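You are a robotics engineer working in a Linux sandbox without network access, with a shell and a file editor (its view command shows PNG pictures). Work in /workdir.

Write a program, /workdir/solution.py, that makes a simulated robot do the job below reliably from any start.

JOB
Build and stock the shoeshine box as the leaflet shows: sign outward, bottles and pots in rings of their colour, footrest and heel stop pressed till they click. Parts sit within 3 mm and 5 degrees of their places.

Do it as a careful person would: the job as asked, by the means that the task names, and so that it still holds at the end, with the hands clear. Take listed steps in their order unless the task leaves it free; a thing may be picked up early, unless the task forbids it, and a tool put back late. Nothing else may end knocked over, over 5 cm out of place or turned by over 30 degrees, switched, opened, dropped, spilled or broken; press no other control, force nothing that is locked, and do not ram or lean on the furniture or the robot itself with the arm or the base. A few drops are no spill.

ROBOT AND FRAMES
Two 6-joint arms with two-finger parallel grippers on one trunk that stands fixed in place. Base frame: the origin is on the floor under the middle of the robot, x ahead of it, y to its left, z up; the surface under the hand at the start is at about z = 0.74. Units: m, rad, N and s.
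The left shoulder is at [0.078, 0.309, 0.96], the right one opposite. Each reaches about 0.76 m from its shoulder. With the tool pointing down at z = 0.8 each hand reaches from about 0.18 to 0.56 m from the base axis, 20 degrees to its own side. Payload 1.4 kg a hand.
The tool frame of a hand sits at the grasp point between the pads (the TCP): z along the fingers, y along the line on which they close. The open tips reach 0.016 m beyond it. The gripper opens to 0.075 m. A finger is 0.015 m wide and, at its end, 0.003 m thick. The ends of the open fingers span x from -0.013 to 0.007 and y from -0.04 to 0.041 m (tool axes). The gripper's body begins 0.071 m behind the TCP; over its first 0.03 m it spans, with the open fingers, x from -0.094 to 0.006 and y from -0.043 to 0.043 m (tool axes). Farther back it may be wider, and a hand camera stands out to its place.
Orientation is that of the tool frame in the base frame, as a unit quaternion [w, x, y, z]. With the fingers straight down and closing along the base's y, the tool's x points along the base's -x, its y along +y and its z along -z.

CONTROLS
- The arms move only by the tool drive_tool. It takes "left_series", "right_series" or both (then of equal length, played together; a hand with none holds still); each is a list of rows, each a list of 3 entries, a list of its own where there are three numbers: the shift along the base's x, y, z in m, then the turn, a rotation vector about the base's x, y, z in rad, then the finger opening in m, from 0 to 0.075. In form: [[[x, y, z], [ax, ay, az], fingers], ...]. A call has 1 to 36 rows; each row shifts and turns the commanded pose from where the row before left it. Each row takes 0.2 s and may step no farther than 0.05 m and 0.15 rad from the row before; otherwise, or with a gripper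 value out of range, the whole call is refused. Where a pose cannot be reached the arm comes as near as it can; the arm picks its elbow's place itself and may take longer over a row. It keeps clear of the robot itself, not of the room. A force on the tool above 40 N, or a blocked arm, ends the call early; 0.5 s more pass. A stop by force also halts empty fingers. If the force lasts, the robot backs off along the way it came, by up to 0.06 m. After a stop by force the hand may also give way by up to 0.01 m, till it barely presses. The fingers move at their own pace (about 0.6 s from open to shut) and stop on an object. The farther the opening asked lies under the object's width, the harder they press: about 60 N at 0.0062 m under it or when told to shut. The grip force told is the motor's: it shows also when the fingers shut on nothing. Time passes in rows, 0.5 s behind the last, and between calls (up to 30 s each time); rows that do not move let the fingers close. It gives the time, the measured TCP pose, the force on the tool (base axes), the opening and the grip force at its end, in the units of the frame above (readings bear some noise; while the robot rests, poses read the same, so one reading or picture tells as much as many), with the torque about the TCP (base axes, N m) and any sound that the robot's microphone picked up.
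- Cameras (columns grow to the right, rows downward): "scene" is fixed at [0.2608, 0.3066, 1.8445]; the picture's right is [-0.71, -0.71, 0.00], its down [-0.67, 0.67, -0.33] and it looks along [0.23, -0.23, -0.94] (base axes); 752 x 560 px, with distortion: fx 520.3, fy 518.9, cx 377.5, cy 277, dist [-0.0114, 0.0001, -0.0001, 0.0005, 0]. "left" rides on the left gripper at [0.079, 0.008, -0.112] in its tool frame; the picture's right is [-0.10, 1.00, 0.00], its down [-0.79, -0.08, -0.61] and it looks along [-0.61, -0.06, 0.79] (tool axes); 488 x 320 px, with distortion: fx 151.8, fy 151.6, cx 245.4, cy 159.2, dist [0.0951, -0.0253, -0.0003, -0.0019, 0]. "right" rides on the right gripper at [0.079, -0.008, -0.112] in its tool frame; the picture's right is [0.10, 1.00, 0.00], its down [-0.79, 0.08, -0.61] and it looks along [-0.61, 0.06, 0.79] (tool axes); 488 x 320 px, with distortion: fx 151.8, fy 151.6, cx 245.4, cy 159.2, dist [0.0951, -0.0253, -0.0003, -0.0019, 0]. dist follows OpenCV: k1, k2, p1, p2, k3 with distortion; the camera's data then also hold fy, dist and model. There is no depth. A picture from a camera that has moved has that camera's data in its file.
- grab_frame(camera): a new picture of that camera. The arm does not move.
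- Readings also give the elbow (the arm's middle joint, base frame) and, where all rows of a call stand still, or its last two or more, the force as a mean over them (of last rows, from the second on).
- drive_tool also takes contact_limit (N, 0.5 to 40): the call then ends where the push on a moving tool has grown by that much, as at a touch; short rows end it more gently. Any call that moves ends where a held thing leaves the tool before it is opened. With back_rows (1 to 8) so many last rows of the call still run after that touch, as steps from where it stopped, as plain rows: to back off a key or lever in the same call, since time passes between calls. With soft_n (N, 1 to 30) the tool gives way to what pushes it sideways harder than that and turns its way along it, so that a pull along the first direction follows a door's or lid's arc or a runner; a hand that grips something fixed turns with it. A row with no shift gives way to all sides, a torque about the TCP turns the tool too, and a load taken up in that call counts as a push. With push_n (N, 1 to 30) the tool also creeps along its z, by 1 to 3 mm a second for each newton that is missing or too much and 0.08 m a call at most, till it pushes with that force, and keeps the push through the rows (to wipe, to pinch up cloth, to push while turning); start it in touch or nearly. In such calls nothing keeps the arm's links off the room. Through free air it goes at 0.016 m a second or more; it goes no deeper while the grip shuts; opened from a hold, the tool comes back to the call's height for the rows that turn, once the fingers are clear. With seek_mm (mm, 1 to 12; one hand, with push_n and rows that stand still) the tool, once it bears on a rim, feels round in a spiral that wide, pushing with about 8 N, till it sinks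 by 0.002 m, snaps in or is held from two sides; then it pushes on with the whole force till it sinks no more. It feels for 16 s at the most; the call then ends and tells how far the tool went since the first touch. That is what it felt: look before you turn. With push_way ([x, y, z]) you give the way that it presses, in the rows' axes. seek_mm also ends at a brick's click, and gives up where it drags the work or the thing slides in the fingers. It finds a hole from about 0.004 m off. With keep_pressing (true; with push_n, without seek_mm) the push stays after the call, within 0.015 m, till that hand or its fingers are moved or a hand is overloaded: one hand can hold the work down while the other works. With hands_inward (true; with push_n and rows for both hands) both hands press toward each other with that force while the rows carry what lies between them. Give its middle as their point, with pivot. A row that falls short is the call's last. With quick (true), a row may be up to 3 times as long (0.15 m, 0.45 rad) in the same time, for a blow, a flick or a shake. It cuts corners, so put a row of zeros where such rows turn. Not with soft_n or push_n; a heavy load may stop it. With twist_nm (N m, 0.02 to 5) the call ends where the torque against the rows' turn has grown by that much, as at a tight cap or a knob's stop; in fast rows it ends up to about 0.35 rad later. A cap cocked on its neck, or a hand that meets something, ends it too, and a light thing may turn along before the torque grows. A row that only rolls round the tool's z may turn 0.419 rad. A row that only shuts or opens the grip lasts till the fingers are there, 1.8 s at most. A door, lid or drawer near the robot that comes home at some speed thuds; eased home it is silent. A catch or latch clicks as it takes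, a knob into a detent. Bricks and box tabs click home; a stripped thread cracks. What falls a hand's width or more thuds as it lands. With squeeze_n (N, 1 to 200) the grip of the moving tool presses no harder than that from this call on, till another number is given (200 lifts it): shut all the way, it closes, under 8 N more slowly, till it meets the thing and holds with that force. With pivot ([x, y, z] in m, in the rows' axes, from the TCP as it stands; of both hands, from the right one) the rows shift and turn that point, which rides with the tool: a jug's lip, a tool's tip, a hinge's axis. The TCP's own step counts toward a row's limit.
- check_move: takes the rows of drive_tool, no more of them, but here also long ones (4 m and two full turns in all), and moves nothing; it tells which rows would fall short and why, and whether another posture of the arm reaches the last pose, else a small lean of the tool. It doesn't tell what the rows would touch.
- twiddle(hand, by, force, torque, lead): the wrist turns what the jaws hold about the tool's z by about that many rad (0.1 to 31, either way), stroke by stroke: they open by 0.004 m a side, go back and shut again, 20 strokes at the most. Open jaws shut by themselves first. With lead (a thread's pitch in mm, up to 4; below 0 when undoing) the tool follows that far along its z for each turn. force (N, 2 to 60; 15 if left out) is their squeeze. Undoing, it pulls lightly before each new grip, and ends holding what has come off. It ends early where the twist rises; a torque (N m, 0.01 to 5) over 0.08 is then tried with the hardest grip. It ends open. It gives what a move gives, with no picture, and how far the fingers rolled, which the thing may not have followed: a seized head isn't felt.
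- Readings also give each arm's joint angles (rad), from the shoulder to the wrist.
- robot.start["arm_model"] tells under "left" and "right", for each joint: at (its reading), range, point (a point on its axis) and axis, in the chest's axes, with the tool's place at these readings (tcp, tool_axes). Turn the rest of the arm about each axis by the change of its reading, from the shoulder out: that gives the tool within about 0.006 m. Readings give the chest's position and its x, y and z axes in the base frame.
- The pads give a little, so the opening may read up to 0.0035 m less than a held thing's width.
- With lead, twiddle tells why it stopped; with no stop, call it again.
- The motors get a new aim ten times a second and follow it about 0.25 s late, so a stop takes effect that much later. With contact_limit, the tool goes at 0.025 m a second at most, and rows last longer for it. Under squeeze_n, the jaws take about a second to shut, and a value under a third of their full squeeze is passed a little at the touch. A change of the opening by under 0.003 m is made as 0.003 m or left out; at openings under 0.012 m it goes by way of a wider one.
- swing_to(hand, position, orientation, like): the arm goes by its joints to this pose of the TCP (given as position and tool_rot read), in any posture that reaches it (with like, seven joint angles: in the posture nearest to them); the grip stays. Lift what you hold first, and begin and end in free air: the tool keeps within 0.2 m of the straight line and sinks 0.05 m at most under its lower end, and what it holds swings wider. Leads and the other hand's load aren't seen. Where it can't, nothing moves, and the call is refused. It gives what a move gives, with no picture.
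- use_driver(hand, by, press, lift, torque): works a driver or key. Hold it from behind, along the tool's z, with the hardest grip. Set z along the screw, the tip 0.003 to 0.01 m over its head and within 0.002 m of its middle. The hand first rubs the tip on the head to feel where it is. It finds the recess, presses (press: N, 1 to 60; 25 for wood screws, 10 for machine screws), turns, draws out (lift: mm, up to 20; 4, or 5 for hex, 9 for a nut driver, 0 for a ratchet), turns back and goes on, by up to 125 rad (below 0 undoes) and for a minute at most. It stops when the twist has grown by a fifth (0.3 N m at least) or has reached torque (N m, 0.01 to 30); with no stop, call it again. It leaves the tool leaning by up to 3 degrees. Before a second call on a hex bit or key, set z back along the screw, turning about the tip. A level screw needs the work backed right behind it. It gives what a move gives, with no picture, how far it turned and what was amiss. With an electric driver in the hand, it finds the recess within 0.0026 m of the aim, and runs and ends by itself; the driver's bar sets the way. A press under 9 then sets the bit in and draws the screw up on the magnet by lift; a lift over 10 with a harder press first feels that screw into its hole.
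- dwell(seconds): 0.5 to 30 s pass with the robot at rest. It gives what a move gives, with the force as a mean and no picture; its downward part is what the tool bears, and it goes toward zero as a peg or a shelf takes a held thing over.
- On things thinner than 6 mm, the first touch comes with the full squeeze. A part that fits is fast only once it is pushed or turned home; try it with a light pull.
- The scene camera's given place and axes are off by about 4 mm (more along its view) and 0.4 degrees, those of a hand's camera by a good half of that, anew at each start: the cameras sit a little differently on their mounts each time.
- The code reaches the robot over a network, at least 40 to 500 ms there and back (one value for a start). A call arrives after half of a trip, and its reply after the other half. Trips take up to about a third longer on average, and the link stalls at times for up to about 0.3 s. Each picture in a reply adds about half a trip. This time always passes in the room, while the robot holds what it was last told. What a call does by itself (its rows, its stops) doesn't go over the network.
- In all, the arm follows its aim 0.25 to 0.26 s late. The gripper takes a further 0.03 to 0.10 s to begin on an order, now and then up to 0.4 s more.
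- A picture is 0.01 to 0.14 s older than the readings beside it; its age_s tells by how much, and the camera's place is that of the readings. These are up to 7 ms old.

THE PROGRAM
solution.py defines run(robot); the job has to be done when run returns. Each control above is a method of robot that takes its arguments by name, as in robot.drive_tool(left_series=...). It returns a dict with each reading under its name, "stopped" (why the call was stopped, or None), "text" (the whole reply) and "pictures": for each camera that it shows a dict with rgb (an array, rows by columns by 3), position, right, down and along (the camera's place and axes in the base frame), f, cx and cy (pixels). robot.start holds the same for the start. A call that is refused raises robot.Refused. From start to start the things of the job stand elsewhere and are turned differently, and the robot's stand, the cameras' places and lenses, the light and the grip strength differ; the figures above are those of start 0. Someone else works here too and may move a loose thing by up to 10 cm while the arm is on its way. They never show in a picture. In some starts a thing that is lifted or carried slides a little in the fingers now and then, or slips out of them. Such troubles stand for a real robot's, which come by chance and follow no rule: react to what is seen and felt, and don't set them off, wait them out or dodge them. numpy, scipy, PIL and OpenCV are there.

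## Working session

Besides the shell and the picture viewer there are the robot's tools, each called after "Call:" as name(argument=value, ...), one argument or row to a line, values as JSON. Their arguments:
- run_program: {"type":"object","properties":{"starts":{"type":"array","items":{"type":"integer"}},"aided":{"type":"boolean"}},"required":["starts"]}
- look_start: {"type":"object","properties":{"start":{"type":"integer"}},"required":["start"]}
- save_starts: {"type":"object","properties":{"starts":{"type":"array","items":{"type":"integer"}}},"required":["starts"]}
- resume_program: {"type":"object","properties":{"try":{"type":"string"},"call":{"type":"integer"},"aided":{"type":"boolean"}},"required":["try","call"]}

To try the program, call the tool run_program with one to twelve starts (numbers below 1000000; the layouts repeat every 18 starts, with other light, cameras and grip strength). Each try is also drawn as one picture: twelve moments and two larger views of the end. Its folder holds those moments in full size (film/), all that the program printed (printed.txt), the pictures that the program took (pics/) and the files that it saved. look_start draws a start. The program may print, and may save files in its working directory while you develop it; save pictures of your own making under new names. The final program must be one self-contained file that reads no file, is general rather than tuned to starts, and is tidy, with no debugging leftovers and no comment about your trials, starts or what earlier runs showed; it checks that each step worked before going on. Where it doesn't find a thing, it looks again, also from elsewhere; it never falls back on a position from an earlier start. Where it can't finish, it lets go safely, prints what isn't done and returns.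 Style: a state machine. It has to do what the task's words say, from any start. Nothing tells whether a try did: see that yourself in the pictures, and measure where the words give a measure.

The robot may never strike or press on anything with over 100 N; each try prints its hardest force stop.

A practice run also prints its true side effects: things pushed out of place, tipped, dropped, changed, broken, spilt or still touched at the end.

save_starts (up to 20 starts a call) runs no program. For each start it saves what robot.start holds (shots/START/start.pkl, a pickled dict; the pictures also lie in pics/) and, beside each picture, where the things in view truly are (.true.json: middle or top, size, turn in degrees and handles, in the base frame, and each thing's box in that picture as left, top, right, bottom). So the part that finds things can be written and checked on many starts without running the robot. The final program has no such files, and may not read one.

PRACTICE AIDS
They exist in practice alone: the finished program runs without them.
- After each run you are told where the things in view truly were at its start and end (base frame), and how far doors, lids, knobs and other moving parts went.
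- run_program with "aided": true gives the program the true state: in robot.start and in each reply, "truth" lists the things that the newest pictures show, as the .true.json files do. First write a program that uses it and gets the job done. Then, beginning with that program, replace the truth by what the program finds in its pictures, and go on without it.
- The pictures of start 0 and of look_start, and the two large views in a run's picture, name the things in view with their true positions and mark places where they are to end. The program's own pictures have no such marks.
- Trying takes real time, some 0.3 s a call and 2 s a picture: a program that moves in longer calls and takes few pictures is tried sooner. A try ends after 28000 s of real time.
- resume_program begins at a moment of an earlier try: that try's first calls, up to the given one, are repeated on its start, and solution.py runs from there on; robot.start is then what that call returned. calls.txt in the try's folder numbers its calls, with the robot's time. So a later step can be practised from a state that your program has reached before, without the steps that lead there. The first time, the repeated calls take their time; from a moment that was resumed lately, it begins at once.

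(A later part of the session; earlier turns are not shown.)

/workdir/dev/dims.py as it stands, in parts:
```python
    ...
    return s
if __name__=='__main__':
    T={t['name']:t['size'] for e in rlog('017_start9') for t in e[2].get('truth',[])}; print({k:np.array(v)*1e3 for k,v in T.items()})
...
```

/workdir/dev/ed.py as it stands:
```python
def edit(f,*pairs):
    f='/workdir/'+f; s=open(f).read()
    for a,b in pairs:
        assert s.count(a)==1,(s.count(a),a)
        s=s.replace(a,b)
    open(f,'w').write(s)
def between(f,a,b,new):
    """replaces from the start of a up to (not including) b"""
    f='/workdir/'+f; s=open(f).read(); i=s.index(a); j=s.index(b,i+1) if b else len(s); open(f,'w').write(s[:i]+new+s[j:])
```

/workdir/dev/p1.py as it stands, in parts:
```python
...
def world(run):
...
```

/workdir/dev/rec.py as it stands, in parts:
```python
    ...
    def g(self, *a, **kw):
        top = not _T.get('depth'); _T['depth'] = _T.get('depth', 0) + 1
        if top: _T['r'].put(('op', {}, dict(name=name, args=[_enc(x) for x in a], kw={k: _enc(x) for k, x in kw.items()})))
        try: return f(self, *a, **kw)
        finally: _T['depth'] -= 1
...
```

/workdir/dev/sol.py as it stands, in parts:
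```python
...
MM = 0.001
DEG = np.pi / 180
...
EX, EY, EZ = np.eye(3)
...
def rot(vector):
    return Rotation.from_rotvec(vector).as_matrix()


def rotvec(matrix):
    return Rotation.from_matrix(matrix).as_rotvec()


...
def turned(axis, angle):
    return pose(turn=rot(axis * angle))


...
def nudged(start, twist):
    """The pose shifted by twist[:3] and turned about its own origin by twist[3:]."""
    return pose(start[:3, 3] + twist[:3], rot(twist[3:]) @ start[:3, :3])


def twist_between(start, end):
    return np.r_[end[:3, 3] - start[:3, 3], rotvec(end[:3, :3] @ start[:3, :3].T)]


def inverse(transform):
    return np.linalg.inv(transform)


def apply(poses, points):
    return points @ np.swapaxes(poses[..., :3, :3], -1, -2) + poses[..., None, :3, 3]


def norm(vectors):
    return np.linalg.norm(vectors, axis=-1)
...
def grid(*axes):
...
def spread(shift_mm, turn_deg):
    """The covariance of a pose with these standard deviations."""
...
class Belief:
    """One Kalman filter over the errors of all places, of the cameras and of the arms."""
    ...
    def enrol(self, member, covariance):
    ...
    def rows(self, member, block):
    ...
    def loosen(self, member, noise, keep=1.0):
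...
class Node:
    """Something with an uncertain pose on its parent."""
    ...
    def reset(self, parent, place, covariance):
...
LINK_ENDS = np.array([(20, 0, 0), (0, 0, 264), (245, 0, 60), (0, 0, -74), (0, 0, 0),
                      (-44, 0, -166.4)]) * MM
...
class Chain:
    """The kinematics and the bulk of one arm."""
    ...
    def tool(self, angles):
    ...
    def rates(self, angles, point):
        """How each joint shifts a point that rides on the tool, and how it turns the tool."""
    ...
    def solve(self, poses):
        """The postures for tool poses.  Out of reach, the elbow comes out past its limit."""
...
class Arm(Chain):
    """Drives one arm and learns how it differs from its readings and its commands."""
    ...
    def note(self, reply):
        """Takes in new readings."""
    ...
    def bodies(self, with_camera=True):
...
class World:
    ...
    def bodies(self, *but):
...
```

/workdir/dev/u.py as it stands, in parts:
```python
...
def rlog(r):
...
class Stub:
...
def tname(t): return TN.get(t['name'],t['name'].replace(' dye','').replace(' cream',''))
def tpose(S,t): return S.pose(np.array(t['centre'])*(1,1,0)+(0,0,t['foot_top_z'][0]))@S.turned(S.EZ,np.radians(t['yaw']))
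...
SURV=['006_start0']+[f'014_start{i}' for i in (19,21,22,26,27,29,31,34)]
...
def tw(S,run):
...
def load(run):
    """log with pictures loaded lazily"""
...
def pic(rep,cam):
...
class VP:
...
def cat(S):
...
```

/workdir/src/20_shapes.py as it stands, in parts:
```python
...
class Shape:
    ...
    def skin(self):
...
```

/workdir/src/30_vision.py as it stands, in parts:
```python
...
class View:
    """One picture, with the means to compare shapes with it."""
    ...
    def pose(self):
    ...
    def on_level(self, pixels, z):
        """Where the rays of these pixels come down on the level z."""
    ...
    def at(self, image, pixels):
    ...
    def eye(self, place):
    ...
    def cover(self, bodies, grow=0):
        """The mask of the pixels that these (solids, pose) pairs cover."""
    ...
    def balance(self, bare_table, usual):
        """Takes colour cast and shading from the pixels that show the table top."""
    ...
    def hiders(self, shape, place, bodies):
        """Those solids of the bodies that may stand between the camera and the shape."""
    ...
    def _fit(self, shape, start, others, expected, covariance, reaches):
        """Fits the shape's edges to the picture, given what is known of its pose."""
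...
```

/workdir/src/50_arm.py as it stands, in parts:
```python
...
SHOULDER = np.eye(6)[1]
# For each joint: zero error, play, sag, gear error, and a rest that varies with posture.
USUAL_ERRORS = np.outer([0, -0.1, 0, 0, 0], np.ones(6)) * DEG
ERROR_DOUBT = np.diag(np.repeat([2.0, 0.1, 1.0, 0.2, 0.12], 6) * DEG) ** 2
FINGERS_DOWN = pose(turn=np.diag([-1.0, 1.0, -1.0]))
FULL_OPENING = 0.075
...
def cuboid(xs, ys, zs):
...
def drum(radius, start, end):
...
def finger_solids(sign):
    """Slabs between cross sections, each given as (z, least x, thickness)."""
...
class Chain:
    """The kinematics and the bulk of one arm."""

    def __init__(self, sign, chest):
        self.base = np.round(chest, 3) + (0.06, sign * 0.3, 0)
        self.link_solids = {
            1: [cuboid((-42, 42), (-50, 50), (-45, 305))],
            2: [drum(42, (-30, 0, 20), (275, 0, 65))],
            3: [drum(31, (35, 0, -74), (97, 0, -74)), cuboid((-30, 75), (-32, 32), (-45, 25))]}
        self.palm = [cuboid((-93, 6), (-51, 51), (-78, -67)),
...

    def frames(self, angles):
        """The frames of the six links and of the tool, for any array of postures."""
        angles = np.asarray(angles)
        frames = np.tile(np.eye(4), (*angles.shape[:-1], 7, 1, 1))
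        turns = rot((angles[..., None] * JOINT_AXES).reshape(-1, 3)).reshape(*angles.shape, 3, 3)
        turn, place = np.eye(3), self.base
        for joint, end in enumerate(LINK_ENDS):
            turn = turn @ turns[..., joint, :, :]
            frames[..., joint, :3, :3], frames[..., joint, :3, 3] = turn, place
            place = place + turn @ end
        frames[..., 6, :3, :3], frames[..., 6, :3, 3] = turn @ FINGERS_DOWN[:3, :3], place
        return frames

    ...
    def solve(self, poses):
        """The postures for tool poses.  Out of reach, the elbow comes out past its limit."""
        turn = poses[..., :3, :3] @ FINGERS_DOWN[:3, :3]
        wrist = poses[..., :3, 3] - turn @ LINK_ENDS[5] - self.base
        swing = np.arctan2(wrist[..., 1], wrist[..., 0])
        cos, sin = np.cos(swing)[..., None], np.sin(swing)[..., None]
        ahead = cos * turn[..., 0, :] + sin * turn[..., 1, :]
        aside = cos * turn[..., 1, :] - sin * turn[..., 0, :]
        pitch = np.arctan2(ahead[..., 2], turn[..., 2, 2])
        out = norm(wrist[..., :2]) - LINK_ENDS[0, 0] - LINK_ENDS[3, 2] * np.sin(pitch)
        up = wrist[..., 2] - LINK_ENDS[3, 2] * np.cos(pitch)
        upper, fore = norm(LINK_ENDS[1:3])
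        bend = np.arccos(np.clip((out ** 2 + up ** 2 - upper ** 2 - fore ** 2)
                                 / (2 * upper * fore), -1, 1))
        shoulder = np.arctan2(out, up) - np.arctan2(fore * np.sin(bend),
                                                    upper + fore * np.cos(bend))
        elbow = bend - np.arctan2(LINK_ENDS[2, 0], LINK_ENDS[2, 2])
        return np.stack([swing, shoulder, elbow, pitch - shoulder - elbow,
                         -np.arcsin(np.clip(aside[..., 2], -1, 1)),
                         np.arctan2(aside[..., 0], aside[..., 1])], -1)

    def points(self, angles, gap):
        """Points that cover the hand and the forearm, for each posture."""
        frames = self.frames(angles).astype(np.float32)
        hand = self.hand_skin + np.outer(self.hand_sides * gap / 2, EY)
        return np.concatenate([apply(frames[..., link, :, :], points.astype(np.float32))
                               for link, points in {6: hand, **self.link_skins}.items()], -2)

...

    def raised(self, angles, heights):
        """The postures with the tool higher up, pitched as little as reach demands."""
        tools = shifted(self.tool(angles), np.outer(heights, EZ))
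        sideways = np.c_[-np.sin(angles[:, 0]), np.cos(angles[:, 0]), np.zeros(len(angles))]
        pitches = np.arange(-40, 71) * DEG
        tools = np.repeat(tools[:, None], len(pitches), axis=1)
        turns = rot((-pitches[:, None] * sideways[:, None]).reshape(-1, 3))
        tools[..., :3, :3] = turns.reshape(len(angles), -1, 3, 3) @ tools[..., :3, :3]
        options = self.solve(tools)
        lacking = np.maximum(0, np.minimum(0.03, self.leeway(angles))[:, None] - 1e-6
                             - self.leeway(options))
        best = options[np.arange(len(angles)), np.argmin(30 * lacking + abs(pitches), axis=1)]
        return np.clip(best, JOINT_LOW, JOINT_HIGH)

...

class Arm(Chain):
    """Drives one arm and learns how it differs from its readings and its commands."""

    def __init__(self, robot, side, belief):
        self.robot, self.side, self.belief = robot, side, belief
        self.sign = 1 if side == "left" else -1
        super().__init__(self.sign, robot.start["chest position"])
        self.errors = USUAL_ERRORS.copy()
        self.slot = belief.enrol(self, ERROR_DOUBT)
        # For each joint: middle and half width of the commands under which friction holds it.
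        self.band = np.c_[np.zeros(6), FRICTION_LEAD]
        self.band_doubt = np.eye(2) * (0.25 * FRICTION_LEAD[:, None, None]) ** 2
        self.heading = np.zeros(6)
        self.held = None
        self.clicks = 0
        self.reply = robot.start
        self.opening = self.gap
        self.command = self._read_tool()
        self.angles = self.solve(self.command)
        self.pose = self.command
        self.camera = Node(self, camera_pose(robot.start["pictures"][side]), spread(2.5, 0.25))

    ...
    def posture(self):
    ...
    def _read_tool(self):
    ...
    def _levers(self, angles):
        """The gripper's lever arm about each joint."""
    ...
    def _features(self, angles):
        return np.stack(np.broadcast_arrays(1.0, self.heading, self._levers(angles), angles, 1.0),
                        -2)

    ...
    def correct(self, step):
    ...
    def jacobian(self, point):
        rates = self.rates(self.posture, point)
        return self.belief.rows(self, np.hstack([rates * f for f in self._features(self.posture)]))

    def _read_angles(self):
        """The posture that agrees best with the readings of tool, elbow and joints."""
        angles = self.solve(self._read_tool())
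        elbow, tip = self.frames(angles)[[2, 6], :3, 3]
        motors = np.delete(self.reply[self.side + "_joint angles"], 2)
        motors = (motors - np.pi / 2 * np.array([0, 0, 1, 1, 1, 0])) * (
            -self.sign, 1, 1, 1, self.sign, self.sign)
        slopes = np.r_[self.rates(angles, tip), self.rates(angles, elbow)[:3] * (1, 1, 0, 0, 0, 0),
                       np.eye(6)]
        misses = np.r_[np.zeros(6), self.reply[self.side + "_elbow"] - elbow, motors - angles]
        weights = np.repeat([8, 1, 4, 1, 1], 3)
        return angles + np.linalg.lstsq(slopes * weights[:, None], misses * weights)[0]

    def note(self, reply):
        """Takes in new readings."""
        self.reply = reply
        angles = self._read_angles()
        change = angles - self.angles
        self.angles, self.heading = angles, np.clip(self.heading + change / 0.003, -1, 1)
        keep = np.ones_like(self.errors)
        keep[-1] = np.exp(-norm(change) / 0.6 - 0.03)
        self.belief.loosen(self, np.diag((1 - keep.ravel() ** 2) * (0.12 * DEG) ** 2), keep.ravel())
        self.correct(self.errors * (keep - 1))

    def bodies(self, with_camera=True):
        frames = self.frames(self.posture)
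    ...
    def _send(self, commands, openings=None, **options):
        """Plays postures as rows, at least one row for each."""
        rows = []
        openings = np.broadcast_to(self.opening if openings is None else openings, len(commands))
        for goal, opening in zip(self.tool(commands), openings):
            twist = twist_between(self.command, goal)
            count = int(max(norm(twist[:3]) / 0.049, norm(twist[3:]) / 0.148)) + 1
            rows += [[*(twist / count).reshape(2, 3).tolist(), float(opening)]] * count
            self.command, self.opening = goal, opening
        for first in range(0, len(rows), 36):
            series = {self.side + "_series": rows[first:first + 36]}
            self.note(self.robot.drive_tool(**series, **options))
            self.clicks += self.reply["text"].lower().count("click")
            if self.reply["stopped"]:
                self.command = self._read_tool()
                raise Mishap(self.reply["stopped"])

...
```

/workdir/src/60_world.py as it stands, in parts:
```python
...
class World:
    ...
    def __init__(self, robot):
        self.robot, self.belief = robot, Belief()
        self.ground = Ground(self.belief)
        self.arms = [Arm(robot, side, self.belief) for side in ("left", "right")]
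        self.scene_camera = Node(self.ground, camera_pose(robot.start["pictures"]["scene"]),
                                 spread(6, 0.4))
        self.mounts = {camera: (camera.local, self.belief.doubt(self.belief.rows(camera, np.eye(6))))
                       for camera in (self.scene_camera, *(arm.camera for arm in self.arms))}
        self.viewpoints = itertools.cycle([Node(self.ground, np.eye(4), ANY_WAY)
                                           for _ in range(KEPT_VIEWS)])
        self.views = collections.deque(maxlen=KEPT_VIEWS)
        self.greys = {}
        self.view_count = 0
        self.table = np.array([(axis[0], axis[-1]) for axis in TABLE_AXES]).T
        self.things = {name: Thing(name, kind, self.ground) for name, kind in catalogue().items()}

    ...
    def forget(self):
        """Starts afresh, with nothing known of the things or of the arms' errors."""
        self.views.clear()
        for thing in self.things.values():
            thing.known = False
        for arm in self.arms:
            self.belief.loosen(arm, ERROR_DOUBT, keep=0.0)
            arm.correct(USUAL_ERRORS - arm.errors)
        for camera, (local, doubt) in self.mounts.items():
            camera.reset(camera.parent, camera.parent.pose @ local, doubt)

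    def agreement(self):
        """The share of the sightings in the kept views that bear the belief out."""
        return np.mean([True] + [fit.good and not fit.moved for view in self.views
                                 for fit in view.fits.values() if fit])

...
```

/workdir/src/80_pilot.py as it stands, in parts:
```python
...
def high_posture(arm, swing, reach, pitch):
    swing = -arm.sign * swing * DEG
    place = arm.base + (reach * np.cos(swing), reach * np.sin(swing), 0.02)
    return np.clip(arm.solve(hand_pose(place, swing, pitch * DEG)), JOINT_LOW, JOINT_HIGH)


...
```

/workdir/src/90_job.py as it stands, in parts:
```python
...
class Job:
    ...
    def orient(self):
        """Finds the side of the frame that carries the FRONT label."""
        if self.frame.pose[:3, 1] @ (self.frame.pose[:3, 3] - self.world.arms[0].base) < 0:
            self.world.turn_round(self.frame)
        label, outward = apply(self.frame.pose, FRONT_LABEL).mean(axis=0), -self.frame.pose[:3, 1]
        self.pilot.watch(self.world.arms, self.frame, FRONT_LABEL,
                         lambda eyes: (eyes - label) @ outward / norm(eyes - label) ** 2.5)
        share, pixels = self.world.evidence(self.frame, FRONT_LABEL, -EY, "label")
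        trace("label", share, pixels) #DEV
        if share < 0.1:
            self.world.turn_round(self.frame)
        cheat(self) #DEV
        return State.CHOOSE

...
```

```bash
cd /workdir/dev; export OMP_NUM_THREADS=1 OPENBLAS_NUM_THREADS=1; cat > cams.py <<'E'
# true camera poses of the hand pictures from the truth of upright static things
from u import *; import sol as S
C=cat(S)
for run in sys.argv[1:]:
    L=load(run); r=Stub(L[0][2]); b=S.Belief(); A={h:S.Arm(r,h,b) for h in('left','right')}; out=[]; lastq={h:np.zeros(6) for h in A}; held={h:None for h in A}
    for i,(n,kw,rep) in enumerate(L):
        if n=='drive_tool': [a.note(rep) for a in A.values()]
        if n=='op' and rep['name']=='take': held[rep['args'][0][1]]=rep['args'][1][1]
        if n=='op' and rep['name'] in('leave','lose'): held[rep['args'][0][1]]=None
        if n=='grab_frame': g=rep
        if n=='belief' and rep['side'] and rep['things']:
            a=A[rep['side']]
            if S.norm(a.angles-lastq[a.side])<.03: continue
            v=S.View(pic(g,a.side),VP(rep['cam']),0); riders=[]
            for x,(q,gap,cl,err,_) in zip(A.values(),rep['arms']):
                x.errors=err.copy(); x.pose=x.tool(x.posture); riders+=x.bodies(x is not a)
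            v.riders=[(s,S.inverse(v.pose)@P) for s,P in riders]
            B={m:(C[m].shape.solids,P) for m,P in rep['things'].items()}
            px=S.grid(*[np.arange(4,s,6) for s in v.size]); sp=v.on_level(px,.74)[:,:2]; bare=((sp>(.24,-.46))&(sp<(.68,.6))).all(1)&~v.at(v.cover(riders+list(B.values()),3),px); v.balance(px[bare],None)
            H=np.linalg.inv(S.spread(50,10)); gv=np.zeros(6); k=0; eye=v.pose[:3,3]; items=[]
            for m,(P,sup,fill,sh,mv) in rep['fits'].items():
                mid=S.apply(P,C[m].shape.middle)[0]; c=[t for t in g['truth'] if m.startswith(tname(t)) and S.norm(t['centre']-mid)<.025 and t['tilt']==0]
                if not c or sup<.6 or m in held.values(): continue
                t=c[0]; f=v._fit(C[m].shape,P,v.hiders(C[m].shape,P,riders+[x for mm,x in B.items() if mm!=m]),P,S.spread(3,2),(3,2,1.5))
                if not f: continue
                T=tpose(S,t)
                T=min(T@C[m].symmetries,key=lambda X:S.norm(S.twist_between(X,P)[3:]))
                if C[m].folds==24: T=S.pose(T[:3,3])@S.turned(S.EZ,np.arctan2(P[1,0],P[0,0]))
                D=np.linalg.inv(np.eye(6)+f.information@S.spread((.35,.35,.15),(.1,.1,.3 if C[m].folds<24 else 90))); items.append((P,T,D@f.information,D@f.pull))
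            if not items: continue
            X=np.eye(4)  # true world -> belief world
            for _ in range(3):
                H=np.linalg.inv(S.spread(50,10)); gv=np.zeros(6)
                for P,T,I,p in items:
                    Q=X@T; J=np.eye(6); J[:3,3:]=np.cross(np.eye(3),Q[:3,3]-eye).T; H+=J.T@I@J; gv+=J.T@(p-I@S.twist_between(P,Q))
                d=np.linalg.solve(H,gv); X=S.pose(eye+d[:3],S.rot(d[3:]))@S.pose(-eye)@X
            lastq[a.side]=a.angles
            out.append(dict(n=rep['n'],side=a.side,q=a.angles,head=a.heading,cam=S.inverse(X)@v.pose,H=H,X=X,w=C[held[a.side]].weight if held[a.side] else 0,mount=a.camera.local,base=a.base))
    pickle.dump(out,open(f'/tmp/cam_{run}.pkl','wb')); print(run,len(out))
    for o in out[::max(1,len(out)//12)]: print('  ',o['n'],o['side'],(S.twist_between(S.pose((.45,.08,.8)),o['X']@S.pose((.45,.08,.8)))*([1e3]*3+[57.3]*3)).round(1),np.sqrt(np.diag(np.linalg.inv(o['H']))[3:]).max().round(3)*57)
E
python3 cams.py 017_start9 > /tmp/a.txt & python3 cams.py 017_start1 > /tmp/b.txt; wait; cat /tmp/a.txt /tmp/b.txt
```

```text
017_start9 146
   24 right [ 2.8 -4.4  0.3  0.   0.6 -0.7] 0.171
   71 left [ 3.2 -5.2  1.  -0.   0.1 -0.8] 0.114
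   127 left [ 2.7 -5.6  0.1 -0.   0.2 -0.8] 0.171
   168 right [ 8.5 -6.8 -2.6 -0.1 -0.2 -1.3] 0.456
   214 right [ 2.8 -6.8  0.3  0.2 -0.  -1.3] 0.28500000000000003
   249 right [ 2.7 -6.6  0.2  0.   0.1 -1. ] 0.171
   286 right [ 2.2 -7.4 -0.5  0.   0.2 -1.6] 0.28500000000000003
   322 right [ 1.8 -8.6  0.7  0.1  0.1 -1.1] 0.171
   361 left [ 1.8 -8.4  0.1 -0.   0.2 -1.2] 0.114
   408 left [ 2.  -8.2 -0.1 -0.   0.1 -1.2] 0.114
   471 right [ 1.7 -7.8 -0.4 -0.   0.4 -0.9] 0.399
   501 right [ 1.7 -9.1 -0.   0.1  0.1 -1.2] 0.171
   561 left [ 1.5 -9.3  0.2 -0.5  0.7 -1.3] 0.399
017_start1 61
   24 right [ 1.2  1.   0.8 -0.2  0.2 -0.2] 0.057
   39 right [ 0.7 -3.8  0.9  0.   0.  -0.1] 0.114
   65 left [ 2.4 -2.  -0.3  0.1  0.  -0.4] 0.171
   173 left [ 2.9 -2.1  0.5  0.1 -0.2 -0.5] 0.114
   190 left [ 2.3 -2.2  1.  -0.   0.1 -0.3] 0.057
   211 left [ 1.4 -3.  -0.4 -0.2  0.1 -0.3] 0.057
   237 left [ 0.9 -3.2 -0.3 -0.1  0.2 -0.4] 0.057
   253 left [ -3.9 -43.3 -20.9  -1.3   0.1  -0.1] 4.617
   270 right [ 2.  -4.7  0.4 -0.1  0.3 -0.3] 0.114
   292 right [ 1.9 -3.8  0.7  0.   0.3 -0.8] 0.114
   312 left [ 2.2 -3.3  0.6 -0.   0.1 -0.5] 0.114
   323 left [ 2.  -3.5  0.6  0.   0.  -0.4] 0.114
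   343 right [ 2.7 -4.9  0.7  0.   0.2 -0.7] 0.114
```

```bash
cd /workdir/dev; export OMP_NUM_THREADS=1 OPENBLAS_NUM_THREADS=1; cat > cal2.py <<'E'
from u import *; import sol as S
from scipy.optimize import least_squares
def fitarm(D,side,terms,show=False):
    ch=S.Chain(1 if side=='left' else -1,(0,0,.96)); b0=D[0]['base'].copy(); ch.base=b0
    q=np.array([d['q'] for d in D]); h=np.array([d['head'] for d in D]); cam=np.array([d['cam'] for d in D]); w=np.array([d['w'] for d in D]); M=D[0]['mount']
    Wt=np.array([np.linalg.cholesky(np.linalg.inv(np.linalg.inv(d['H'])+S.spread(.2,.03))).T for d in D]); L0=S.LINK_ENDS.copy()
    lever=lambda q,p: ch.rates(q,S.apply(ch.tool(q),np.array([p]))[...,0,:])[...,2,:]
    P=dict(zero=(6,2),play=(6,.15),sag=(6,1.5),gear=(6,.4),mount=(3,2.5),mrot=(3,.25),base=(3,5),link=(9,2),load=(6,.5),sin=(12,.5),brot=(3,1))
    P={k:P[k] for k in terms}; sd=np.concatenate([[s]*n for n,s in P.values()])
    def un(x): return dict(zip(P,np.split(x*sd,np.cumsum([n for n,s in P.values()])[:-1])))
    def res(x):
        p=un(x); z=p['zero']*S.DEG; ch.base=b0+p.get('base',0)*1e-3; S.LINK_ENDS[:]=L0
        if 'link' in p: S.LINK_ENDS[1:4]+=p['link'].reshape(3,3)*1e-3
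        t=q+z+(p.get('play',0)*h+p.get('sag',0)*lever(q+z,(-.04,0,-.11))+p.get('gear',0)*q+p.get('load',0)*w[:,None]*lever(q+z,(0,0,0)))*S.DEG
        if 'sin' in p: t=t+(p['sin'][:6]*np.sin(2*q)+p['sin'][6:]*np.cos(2*q))*S.DEG
        c=S.pose((0,0,.96))@S.pose(turn=S.rot(p.get('brot',np.zeros(3))*S.DEG))@S.pose((0,0,-.96))@ch.tool(t)@S.nudged(M,np.r_[p['mount']*1e-3,p['mrot']*S.DEG]); S.LINK_ENDS[:]=L0
        return np.c_[cam[:,:3,3]-c[:,:3,3],S.rotvec(cam[:,:3,:3]@np.swapaxes(c[:,:3,:3],1,2))]
    s=least_squares(lambda x:np.r_[(Wt@res(x)[...,None]).ravel(),x],np.zeros(len(sd)),loss='soft_l1',f_scale=2)
    print(side,len(D),terms[4:],'chi2/dof %.2f'%(2*s.cost/len(D)/6),'med',(np.median(abs(res(s.x)),0)*([1e3]*3+[57.3]*3)).round(2))
    if show: print('    ',{k:v.round(2).tolist() for k,v in un(s.x).items()})
if __name__=='__main__':
  for run in sys.argv[1:]:
    A=pickle.load(open(f'/tmp/cam_{run}.pkl','rb')); print(run)
    for side in('left','right'):
        D=[d for d in A if d['side']==side]; B=['zero','mount','mrot','play']
        for ex in(['sag'],['sag','gear'],['sag','gear','base'],['sag','gear','brot'],['sag','gear','link'],['sag','gear','sin'],['sag','gear','load']): fitarm(D,side,B+ex,ex[-1] in('gear',))
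E
python3 cal2.py 017_start9 017_start1
```

```text
017_start9
left 67 ['sag'] chi2/dof 7.10 med [2.03 1.71 0.53 0.22 0.32 0.13]
left 67 ['sag', 'gear'] chi2/dof 4.74 med [1.23 1.09 0.59 0.18 0.3  0.14]
     {'zero': [-0.0, -1.42, 2.67, -3.22, 1.19, 5.38], 'mount': [2.11, -0.71, -3.29], 'mrot': [-0.1, 0.18, -0.03], 'play': [0.04, 0.02, 0.02, 0.06, -0.02, -0.02], 'sag': [-0.0, 1.29, -0.5, -5.73, -0.55, -0.0], 'gear': [0.6, 0.22, -0.72, -0.48, -0.12, -0.07]}
left 67 ['sag', 'gear', 'base'] chi2/dof 3.58 med [0.75 0.73 0.53 0.21 0.24 0.09]
left 67 ['sag', 'gear', 'brot'] chi2/dof 1.81 med [0.6  0.4  0.33 0.07 0.1  0.07]
left 67 ['sag', 'gear', 'link'] chi2/dof 3.48 med [0.79 1.15 0.45 0.17 0.16 0.13]
left 67 ['sag', 'gear', 'sin'] chi2/dof 4.30 med [1.06 1.07 0.65 0.19 0.3  0.17]
left 67 ['sag', 'gear', 'load'] chi2/dof 4.59 med [1.34 1.24 0.59 0.16 0.27 0.16]
right 79 ['sag'] chi2/dof 5.81 med [0.53 1.23 0.69 0.17 0.09 0.16]
right 79 ['sag', 'gear'] chi2/dof 5.53 med [0.56 0.92 0.68 0.14 0.08 0.17]
     {'zero': [-0.08, 1.19, -3.0, 1.76, -0.88, -0.91], 'mount': [-0.2, 1.1, -1.28], 'mrot': [-0.67, -0.06, -0.01], 'play': [-0.0, -0.02, -0.06, -0.05, -0.02, -0.04], 'sag': [0.0, 0.84, -7.85, -0.88, -0.73, -0.02], 'gear': [-0.47, 0.19, 0.02, 0.06, -0.35, 0.01]}
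right 79 ['sag', 'gear', 'base'] chi2/dof 3.71 med [1.15 0.62 0.67 0.2  0.23 0.17]
right 79 ['sag', 'gear', 'brot'] chi2/dof 2.37 med [0.8  0.57 0.41 0.09 0.13 0.17]
right 79 ['sag', 'gear', 'link'] chi2/dof 5.20 med [0.67 0.73 0.6  0.17 0.1  0.17]
right 79 ['sag', 'gear', 'sin'] chi2/dof 4.61 med [0.57 0.82 0.65 0.15 0.07 0.16]
right 79 ['sag', 'gear', 'load'] chi2/dof 5.06 med [0.5  0.96 0.52 0.14 0.09 0.19]
017_start1
left 45 ['sag'] chi2/dof 3.80 med [1.16 0.85 0.37 0.11 0.17 0.16]
left 45 ['sag', 'gear'] chi2/dof 2.67 med [0.85 0.59 0.39 0.09 0.18 0.12]
     {'zero': [-0.05, -0.03, 0.98, -1.6, 0.26, 0.06], 'mount': [-3.3, -0.29, 1.68], 'mrot': [-0.06, -0.3, -0.0], 'play': [-0.07, 0.01, -0.0, 0.01, -0.02, -0.01], 'sag': [0.0, 0.54, 0.72, -5.43, -0.56, -0.0], 'gear': [0.34, -0.16, -0.65, -0.52, -0.18, -0.05]}
left 45 ['sag', 'gear', 'base'] chi2/dof 2.08 med [0.41 0.6  0.36 0.08 0.11 0.12]
left 45 ['sag', 'gear', 'brot'] chi2/dof 1.69 med [0.58 0.6  0.22 0.05 0.09 0.13]
left 45 ['sag', 'gear', 'link'] chi2/dof 2.02 med [0.7  0.38 0.25 0.05 0.13 0.11]
left 45 ['sag', 'gear', 'sin'] chi2/dof 2.52 med [0.84 0.5  0.4  0.08 0.15 0.11]
left 45 ['sag', 'gear', 'load'] chi2/dof 2.66 med [0.89 0.58 0.39 0.1  0.18 0.12]
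right 16 ['sag'] chi2/dof 6.90 med [0.51 0.89 0.51 0.26 0.13 0.17]
right 16 ['sag', 'gear'] chi2/dof 6.59 med [0.48 0.87 0.53 0.29 0.09 0.23]
     {'zero': [-0.66, -0.0, -1.41, 1.01, 0.94, 3.41], 'mount': [2.67, 0.88, -0.23], 'mrot': [0.49, -0.27, -0.06], 'play': [-0.02, -0.07, 0.0, 0.03, -0.01, -0.17], 'sag': [0.0, -0.75, -1.49, -1.83, 0.07, -0.0], 'gear': [-0.27, 0.4, 0.05, -0.4, -0.24, 0.31]}
right 16 ['sag', 'gear', 'base'] chi2/dof 4.94 med [0.63 0.49 0.49 0.11 0.27 0.07]
right 16 ['sag', 'gear', 'brot'] chi2/dof 1.49 med [0.52 0.37 0.21 0.04 0.05 0.1 ]
right 16 ['sag', 'gear', 'link'] chi2/dof 6.35 med [0.35 0.71 0.53 0.27 0.06 0.18]
right 16 ['sag', 'gear', 'sin'] chi2/dof 5.29 med [0.42 0.84 0.59 0.21 0.1  0.24]
right 16 ['sag', 'gear', 'load'] chi2/dof 6.40 med [0.46 0.93 0.44 0.28 0.08 0.23]
```

```bash
cd /workdir/dev; export OMP_NUM_THREADS=1 OPENBLAS_NUM_THREADS=1; python3 cams.py 017_start3 >/dev/null; sed -i 's/c=S.pose((0,0,.96))@/c=S.pose(b0)@/; s/@S.pose((0,0,-.96))@/@S.pose(-b0)@/' cal2.py; cat > cal3.py <<'E'
from cal2 import *
for run in sys.argv[1:]:
    A=pickle.load(open(f'/tmp/cam_{run}.pkl','rb')); print(run)
    for side in('left','right'):
        D=[d for d in A if d['side']==side]; B=['zero','mount','mrot','play']
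        for ex in(['sag','brot','base'],['sag','brot','base','gear'],['sag','brot','base','link'],['sag','brot','base','load'],['sag','brot','base','sin']): fitarm(D,side,B+ex,ex[-1] in('base',))
E
python3 cal3.py 017_start9 017_start1 017_start3; python3 - <<'E'
from u import *
for r in('017_start9','017_start1'):
    L=[e[2] for e in rlog(r) if e[0]=='drive_tool']; print(np.mean([e['chest position'] for e in L],0).round(4).tolist(),np.ptp([e['chest axes'] for e in L],axis=0).max())
E
```

```text
017_start9
left 67 ['sag', 'brot', 'base'] chi2/dof 1.80 med [0.48 0.44 0.37 0.06 0.08 0.09]
     {'zero': [-0.21, 0.24, 0.49, -2.1, 0.93, 5.47], 'mount': [1.33, -0.43, -4.48], 'mrot': [-0.19, 0.17, -0.04], 'play': [0.03, -0.01, -0.0, 0.01, -0.01, -0.04], 'sag': [-0.0, -1.17, 0.11, -3.62, -8.28, -0.03], 'brot': [-0.08, -1.01, -0.05], 'base': [-7.33, 2.82, -0.13]}
left 67 ['sag', 'brot', 'base', 'gear'] chi2/dof 1.67 med [0.53 0.42 0.36 0.06 0.09 0.08]
left 67 ['sag', 'brot', 'base', 'link'] chi2/dof 1.68 med [0.38 0.48 0.3  0.05 0.08 0.08]
left 67 ['sag', 'brot', 'base', 'load'] chi2/dof 1.75 med [0.48 0.44 0.42 0.06 0.07 0.09]
left 67 ['sag', 'brot', 'base', 'sin'] chi2/dof 1.61 med [0.45 0.39 0.29 0.05 0.09 0.07]
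right 79 ['sag', 'brot', 'base'] chi2/dof 1.65 med [0.39 0.53 0.3  0.07 0.06 0.2 ]
     {'zero': [0.11, 0.24, 0.15, 1.9, 0.07, -1.57], 'mount': [-0.25, 1.28, -2.93], 'mrot': [-0.14, -0.1, -0.0], 'play': [-0.03, -0.01, 0.01, -0.0, -0.02, -0.03], 'sag': [0.0, -1.24, 0.82, -2.39, -2.12, -0.0], 'brot': [-0.18, -0.95, 0.03], 'base': [6.46, -2.77, -4.55]}
right 79 ['sag', 'brot', 'base', 'gear'] chi2/dof 1.51 med [0.44 0.49 0.24 0.08 0.07 0.14]
right 79 ['sag', 'brot', 'base', 'link'] chi2/dof 1.59 med [0.42 0.5  0.25 0.07 0.07 0.2 ]
right 79 ['sag', 'brot', 'base', 'load'] chi2/dof 1.64 med [0.39 0.48 0.29 0.07 0.06 0.2 ]
right 79 ['sag', 'brot', 'base', 'sin'] chi2/dof 1.47 med [0.48 0.48 0.26 0.08 0.07 0.14]
017_start1
left 45 ['sag', 'brot', 'base'] chi2/dof 1.78 med [0.43 0.52 0.18 0.03 0.08 0.14]
     {'zero': [-0.04, 0.61, -0.64, -0.76, 0.27, -0.02], 'mount': [-3.58, 0.16, 2.01], 'mrot': [0.07, -0.28, -0.01], 'play': [-0.08, -0.01, -0.01, -0.01, -0.01, -0.03], 'sag': [-0.0, -0.29, -1.05, -6.27, -8.54, 0.01], 'brot': [-0.05, -0.5, -0.01], 'base': [-4.53, 0.05, -0.31]}
left 45 ['sag', 'brot', 'base', 'gear'] chi2/dof 1.59 med [0.47 0.58 0.19 0.05 0.07 0.12]
left 45 ['sag', 'brot', 'base', 'link'] chi2/dof 1.66 med [0.54 0.61 0.17 0.04 0.06 0.14]
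left 45 ['sag', 'brot', 'base', 'load'] chi2/dof 1.77 med [0.4  0.54 0.2  0.04 0.08 0.14]
left 45 ['sag', 'brot', 'base', 'sin'] chi2/dof 1.53 med [0.4  0.53 0.16 0.04 0.06 0.1 ]
right 16 ['sag', 'brot', 'base'] chi2/dof 1.48 med [0.55 0.35 0.21 0.03 0.04 0.13]
     {'zero': [-0.03, 0.73, 0.32, 1.01, 0.78, 2.4], 'mount': [2.04, -2.85, -4.23], 'mrot': [-0.11, -0.39, 0.02], 'play': [-0.03, -0.02, -0.02, -0.05, 0.01, 0.02], 'sag': [-0.0, -0.73, 0.16, -0.18, -0.48, -0.0], 'brot': [-0.15, -1.43, -0.01], 'base': [5.36, 0.9, -3.41]}
right 16 ['sag', 'brot', 'base', 'gear'] chi2/dof 1.34 med [0.59 0.34 0.27 0.05 0.06 0.12]
right 16 ['sag', 'brot', 'base', 'link'] chi2/dof 1.41 med [0.64 0.5  0.2  0.04 0.06 0.13]
right 16 ['sag', 'brot', 'base', 'load'] chi2/dof 1.45 med [0.62 0.34 0.21 0.03 0.05 0.13]
right 16 ['sag', 'brot', 'base', 'sin'] chi2/dof 1.19 med [0.53 0.25 0.28 0.04 0.08 0.1 ]
017_start3
left 36 ['sag', 'brot', 'base'] chi2/dof 1.99 med [0.36 0.57 0.35 0.07 0.06 0.07]
     {'zero': [-0.57, 0.76, -0.4, 2.18, 2.07, -1.81], 'mount': [-4.86, -0.02, 0.91], 'mrot': [0.01, -0.04, 0.02], 'play': [-0.07, -0.02, 0.01, 0.02, -0.01, -0.02], 'sag': [0.0, -1.11, 0.18, -8.16, -7.87, 0.01], 'brot': [-0.18, -1.1, -0.14], 'base': [6.89, -1.33, -3.65]}
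left 36 ['sag', 'brot', 'base', 'gear'] chi2/dof 1.83 med [0.35 0.41 0.21 0.04 0.06 0.05]
left 36 ['sag', 'brot', 'base', 'link'] chi2/dof 1.90 med [0.28 0.46 0.22 0.07 0.06 0.06]
left 36 ['sag', 'brot', 'base', 'load'] chi2/dof 1.99 med [0.36 0.58 0.35 0.06 0.06 0.07]
left 36 ['sag', 'brot', 'base', 'sin'] chi2/dof 1.77 med [0.31 0.42 0.21 0.08 0.05 0.03]
right 6 ['sag', 'brot', 'base'] chi2/dof 4.59 med [0.26 0.44 0.43 0.05 0.09 0.11]
     {'zero': [0.05, -0.28, -0.34, 0.71, 0.93, -6.07], 'mount': [-3.31, -0.16, -3.14], 'mrot': [0.04, 0.5, 0.06], 'play': [-0.05, -0.03, 0.22, -0.07, -0.04, 0.05], 'sag': [-0.0, -2.53, -3.89, -0.58, -0.79, -0.0], 'brot': [-0.21, -1.83, 0.01], 'base': [6.12, -5.63, -5.29]}
right 6 ['sag', 'brot', 'base', 'gear'] chi2/dof 4.21 med [0.26 0.51 0.36 0.04 0.05 0.12]
right 6 ['sag', 'brot', 'base', 'link'] chi2/dof 4.32 med [0.3  0.41 0.32 0.04 0.05 0.11]
right 6 ['sag', 'brot', 'base', 'load'] chi2/dof 4.59 med [0.26 0.44 0.43 0.05 0.09 0.11]
right 6 ['sag', 'brot', 'base', 'sin'] chi2/dof 2.05 med [0.57 0.19 0.4  0.05 0.09 0.07]
[0.0002, 0.0, 0.9599] 0.0001
[0.0001, 0.0001, 0.9598] 0.0001
```

```bash
cd /workdir/dev; python3 - <<'E'
from ed import *
f='src/50_arm.py'
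between(f,"# For each joint: zero error","FINGERS_DOWN =",'''# For each joint: zero error, sag, gear error, and a rest that varies with posture.
USUAL_ERRORS = np.outer([0, 1, 0, 0], [0, -1, 0, -4, -6, 0]) * DEG
ERROR_SPREADS = np.array([[2.0] * 6, [0, 1, 1.5, 3, 3, 0], [0.2] * 6, [0.12] * 6]) * DEG
USUAL_LEAN = turned(EY, -1 * DEG)
''')
between(f,'    """The kinematics and the bulk','    def frames(','''    """The kinematics of one arm on its stand."""

    def __init__(self, stand):
        self.stand = stand

''')
edit(f,("turn, place = np.eye(3), self.base","turn, place = self.stand.local[:3, :3], self.stand.local[:3, 3]"),
('''        turn = poses[..., :3, :3] @ FINGERS_DOWN[:3, :3]
        wrist = poses[..., :3, 3] - turn @ LINK_ENDS[5] - self.base''','''        poses = inverse(self.stand.local) @ poses
        turn = poses[..., :3, :3] @ FINGERS_DOWN[:3, :3]
        wrist = poses[..., :3, 3] - turn @ LINK_ENDS[5]'''))
s=open('/workdir/'+f).read()
i,j=s.index("    def points(self"),s.index("    def raised(self"); body=s[i:j]; s=s[:i]+s[j:]
s=s.replace("class Arm(Chain):",'''class Limb(Chain):
    """The bulk of one arm."""

    def __init__(self, stand, sign):
        super().__init__(stand)
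        self.sign = sign
        self.link_solids = {
            1: [cuboid((-42, 42), (-50, 50), (-45, 305))],
            2: [drum(42, (-30, 0, 20), (275, 0, 65))],
            3: [drum(31, (35, 0, -74), (97, 0, -74)), cuboid((-30, 75), (-32, 32), (-45, 25))]}
        self.palm = [cuboid((-93, 6), (-51, 51), (-78, -67)),
                     cuboid((-93, 0), (-40, 40), (-106, -78)),
                     drum(32, (-44, 0, -100), (-44, 0, -197))]
        self.camera_mount = [drum(5, (-15, 0, -128), (79, sign * 8, -128)),
                             drum(18, (83, sign * 8 - 15, -127), (83, sign * 8 + 15, -127))]
        self.fingers = {side: finger_solids(side) for side in (-1, 1)}
        skins = {side: skin(solids, 8 * MM) for side, solids in self.fingers.items()}
        skins[0] = skin(self.palm + self.camera_mount, 10 * MM)
        self.hand_skin = np.vstack(list(skins.values()))
        self.hand_sides = np.repeat(list(skins), [len(points) for points in skins.values()])
        self.link_skins = {link: skin(self.link_solids[link], 25 * MM) for link in (2, 3)}

'''+body+"\nclass Arm(Limb):")
open('/workdir/'+f,'w').write(s)
between(f,"    def __init__(self, robot, side, belief):","        # For each joint: middle",'''    def __init__(self, robot, side, ground):
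        sign = 1 if side == "left" else -1
        foot = pose(np.round(robot.start["chest position"], 3) + (0.06, sign * 0.3, 0))
        super().__init__(Node(ground, foot @ USUAL_LEAN, spread((6, 3, 3), (0.3, 0.6, 0))), sign)
        self.as_read = Chain(Node(ground, foot, spread(0, 0)))
        self.robot, self.side, self.belief = robot, side, ground.belief
        self.errors = USUAL_ERRORS.copy()
        self.slot = self.belief.enrol(self, np.diag(ERROR_SPREADS.ravel() ** 2))
''')
edit(f,("        self.heading = np.zeros(6)\n",""),
("self.angles = self.solve(self.command)","self.angles = self.as_read.solve(self.command)"),
('''np.broadcast_arrays(1.0, self.heading, self._levers(angles), angles, 1.0),
                        -2)''','''np.broadcast_arrays(1.0, self._levers(angles), angles, 1.0), -2)'''),
('''        return self.belief.rows(self, np.hstack([rates * f for f in self._features(self.posture)]))''','''        own = np.hstack([rates * feature for feature in self._features(self.posture)])
        return self.stand.jacobian(point) + self.belief.rows(self, own)'''),
('''        angles = self.solve(self._read_tool())
        elbow, tip = self.frames(angles)''','''        chain = self.as_read
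        angles = chain.solve(self._read_tool())
        elbow, tip = chain.frames(angles)'''),
('''np.r_[self.rates(angles, tip), self.rates(angles, elbow)[:3] * (1, 1, 0, 0, 0, 0),
                       np.eye(6)]''','''np.r_[chain.rates(angles, tip),
                       chain.rates(angles, elbow)[:3] * (1, 1, 0, 0, 0, 0), np.eye(6)]'''),
('''        change = angles - self.angles
        self.angles, self.heading = angles, np.clip(self.heading + change / 0.003, -1, 1)
        keep = np.ones_like(self.errors)
        keep[-1] = np.exp(-norm(change) / 0.6 - 0.03)
        self.belief.loosen(self, np.diag((1 - keep.ravel() ** 2) * (0.12 * DEG) ** 2), keep.ravel())
''','''        keep = np.ones_like(self.errors)
        keep[-1] = np.exp(-norm(angles - self.angles) / 0.6 - 0.03)
        self.angles = angles
        self.belief.loosen(self, np.diag(((1 - keep ** 2) * ERROR_SPREADS ** 2).ravel()),
                           keep.ravel())
'''),
("zip(self.tool(commands), openings)","zip(self.as_read.tool(commands), openings)"),
('self.reply["text"].lower().count("click")','any(word in str(self.reply.get("heard")) for word in ("click", "snap"))'))
f='src/60_world.py'
edit(f,("Arm(robot, side, self.belief)","Arm(robot, side, self.ground)"))
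between(f,"        self.mounts = {","        self.viewpoints =",'''        mounts = [self.scene_camera] + [node for arm in self.arms
                                        for node in (arm.stand, arm.camera)]
        self.mounts = {node: (node.local, self.belief.covariance[node.slot, node.slot].copy())
                       for node in mounts}
''')
between(f,"        for arm in self.arms:\n            self.belief.loosen(arm, ERROR_DOUBT","\n    def agreement",'''        for node, (local, doubt) in self.mounts.items():
            node.reset(node.parent, node.parent.pose @ local, doubt)
        for arm in self.arms:
            self.belief.loosen(arm, np.diag(ERROR_SPREADS.ravel() ** 2), keep=0.0)
            arm.correct(USUAL_ERRORS - arm.errors)
''')
edit('src/80_pilot.py',("arm.base +","arm.stand.local[:3, 3] +"))
edit('src/90_job.py',("self.world.arms[0].base","self.world.arms[0].stand.local[:3, 3]"))
E
cd ..; ./build.sh dev/rec.py dev/lim.py; cd dev; export OMP_NUM_THREADS=1 OPENBLAS_NUM_THREADS=1; (python3 ev.py 999 017_start9 > /tmp/a.txt) & python3 - <<'E'
from u import *; import sol as S
for run in SURV:
    W=tw(S,run); print(run,*[(S.twist_between(a.as_read.stand.local,a.stand.local)*([1e3]*3+[57.3]*3))[:5].round(1) for a in W.arms])
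print(np.sqrt(np.diag(W.belief.covariance)[W.arms[0].stand.slot])*([1e3]*3+[57.3]*3))
E
python3 ev.py 330 017_start1;  wait; cat /tmp/a.txt
```

```text
006_start0 [ 0.8 -1.9 -0.6 -0.  -1.1] [-9.  -1.  -0.4  0.1 -0.8]
014_start19 [-3.4  0.2 -0.3  0.1 -0.5] [ 3.6  1.4 -0.7 -0.1 -1. ]
014_start21 [ 6.7 -0.3 -1.9  0.1 -1.1] [ 2.5 -3.6 -0.5  0.  -1. ]
014_start22 [ 9.3 -0.1 -2.9  0.  -0.5] [ 7.   0.3 -1.9  0.  -0.5]
014_start26 [-10.4   1.4  -1.7   0.3  -0.6] [-2.8  2.6 -0.2 -0.  -1. ]
014_start27 [-7.3  2.8 -1.9  0.  -0.8] [ 5.3 -1.5 -2.1 -0.1 -0.9]
014_start29 [-3.4 -1.9  0.3  0.1 -0.3] [-6.1 -2.5 -0.9  0.  -0.5]
014_start31 [10.  -1.7 -2.6  0.2 -1.2] [-1.8 -0.2 -1.5 -0.2 -0.8]
014_start34 [-8.6  2.  -1.2  0.1 -1. ] [ 3.5 -2.2 -2.1 -0.1 -0.5]
[1.17 1.1  2.4  0.17 0.17 0.  ]
## 017_start1 67s {'sign panel': 2, 'long panel': 1, 'deck': 1}
sign panel    11 mean [-0.4  0.3 -1.3 -0.3 -0.2] sd [0.2 0.2 0.5] gain [0. 1.]
long panel    54 mean [-0.4  1.4 -0.4  0.3 -0.3] sd [0.3 0.4 0.3] gain [1. 2.]
end panel 1   3 mean [-0.3  0.2 -1.2 -0.6 -0.6] sd [0.2 0.1 0.2] gain [0. 0.]
end panel 2   10 mean [ 0.4  0.6 -0.2 -0.6 -0.3] sd [0.2 0.2 0.3] gain [1. 4.]
deck          6 mean [ 0.9  0.7  0.9  0.6 -0.1] sd [0.2 0.3 0.2] gain [ 2. 75.]
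red pot       6 mean [ 0.1 -0.1 -0.   0.   0.3] sd [0.5 0.5 0.1] gain [0. 0.]
black pot     6 mean [-0.2  0.2 -0.5  0.   0.4] sd [0.4 0.3 0.2] gain [0. 0.]
## 017_start9 90s {'dauber 1': 3, 'brush': 2, 'dauber 2': 1}
sign panel    6 mean [-0.7 -0.6  0.1  0.4 -0.2] sd [0.4 0.1 0.3] gain [0. 2.]
long panel    6 mean [-0.8 -0.7 -0.8  0.7  0. ] sd [0.5 0.3 0.5] gain [3. 5.]
end panel 1   6 mean [-1.2 -1.5 -0.4  0.1 -0.1] sd [0.2 0.2 0.4] gain [0. 1.]
end panel 2   5 mean [-0.7 -0.4 -0.2  0.6 -0.4] sd [0.4 0.2 0.3] gain [0. 0.]
deck          8 mean [ 0.8 -0.5  0.5  0.1 -0.2] sd [0.4 0.2 0.2] gain [0. 1.]
red pot       5 mean [ 0.1  0.6 -0.1  0.   0.2] sd [0.2 0.2 0.2] gain [0. 1.]
black pot     14 mean [-0.3  0.3 -0.   0.   0.2] sd [0.3 0.3 0.1] gain [0. 0.]
brown pot     14 mean [-0.4  0.5  0.1  0.  -0.4] sd [0.3 0.3 0.3] gain [0. 1.]
brown bottle  6 mean [-0.3 -0.3 -0.2  0.  -0.5] sd [0.3 0.2 0.2] gain [0. 1.]
black bottle  6 mean [-0.2 -0.4 -0.4  0.  -0.8] sd [0.3 0.2 0.3] gain [0. 1.]
white bottle  6 mean [ 0.6  0.1  0.8  0.  -0.4] sd [0.2 0.3 0.2] gain [0. 0.]
dauber 1      6 mean [0.2 0.4 0.1 0.  0. ] sd [0.3 0.3 0.3] gain [0. 0.]
dauber 2      6 mean [0.8 0.1 0.1 0.  0.1] sd [0.3 0.3 0.2] gain [0. 0.]
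brush         6 mean [ 1.2 -0.3 -0.1  0.1  0.8] sd [0.2 0.2 0.5] gain [ 1. 16.]
pillar 2      6 mean [-1.6 -0.8  0.3  0.   0.4] sd [0.1 0.1 0.2] gain [0. 0.]
```

```bash
cd /workdir/dev; python3 - <<'E'
from ed import *
edit('src/50_arm.py',("USUAL_LEAN = turned(EY, -1 * DEG)","USUAL_LEAN, STAND_DOUBT = turned(EY, -0.8 * DEG), spread((8, 2.5, 2.5), (0.2, 0.4, 0))"),
("spread((6, 3, 3), (0.3, 0.6, 0))), sign)","STAND_DOUBT), sign)"))
E
cat p1.py; ls ../shots | tr '\n' ' '; ls ../shots/0 ../shots/0/pics; head -c 400 ../shots/0/pics/*scene*.true.json
```

```text
from u import *
import sol as S, os
def world(run):
    L=rlog(run); r=Replay(L); W=S.World(r); f=f'/tmp/w_{run}.pkl'
    if os.path.exists(f):
        P,W.table=pickle.load(open(f,'rb'))
        for n,p in P.items(): W.things[n].local=p; W.things[n].known=True
        return W
    _,WT=truth_world(S,L)
    for v,rep in replay(S,L,W,r): pass
    print(run,W.find_all(),(W.table-WT.things['deck'].pose[:2,3]).ravel().round(3),np.ravel(W.things['full rack'].ev))
    fr=W.things['frame']
    if fr.pose[:3,0]@WT.things['frame'].pose[:3,0]<0: fr.local=fr.local@S.turned(S.EZ,np.pi)
    pickle.dump(({t.name:t.pose for t in W.known()},W.table),open(f,'wb')); return W
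def mock(W):
    out=[]
    for st in S.STEPS:
        t=W.things[st.name]; goal=S.Spot(W.things['frame'].pose@st.seat,st.depth*1e-3); o=st.name[:3]+st.name[-1]
        for k in range(3):
            h=S.plan_hop(W,t,S.Spot(t.pose,0.016 if 'panel' in st.name else 0),goal,0)
            if h is None: o+=' NONE %s %s'%(t.dbg[0].round(),t.dbg[1].round()); break
            o+=' %s%.0f %.0f+%.0f'%(h.arm.side[0].upper(),np.degrees(np.arctan2(-h.tool[2,0],-h.tool[2,2])),t.dbg[2],t.dbg[3])
            t.local=h.spot.pose
            if h.spot is goal: break
        t.local=goal.pose
        if k or h is None or h.cost>THR: out.append(o)
    return '|'.join(out)
THR=5
if __name__=='__main__':
    for run in (sys.argv[1:] or SURV):
        W=world(run); t0=time.time(); print(run[-2:],W.things['frame'].pose[:2,3],mock(W),'%.0fs'%(time.time()-t0))
0 1 10 11 12 13 14 15 16 17 2 3 4 5 6 7 8 9 ../shots/0:
pics
start.pkl

../shots/0/pics:
000_left.json
000_left.png
000_left.true.json
000_right.json
000_right.png
000_right.true.json
000_scene.json
000_scene.png
000_scene.true.json
{"time_s": 0.0, "things": [{"name": "box frame", "centre": [0.447, 0.077, 0.811], "size": [0.264, 0.168, 0.142], "yaw": -91.0, "tilt": 0, "foot_top_z": [0.74, 0.882], "box": [321, 241, 465, 384]}, {"name": "sign panel", "centre": [0.505, 0.385, 0.765], "size": [0.226, 0.006, 0.042], "yaw": -90.0, "tilt": 0, "foot_top_z": [0.744, 0.786], "box": [220, 354, 309, 439]}, {"name": "long panel", "centre"
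```

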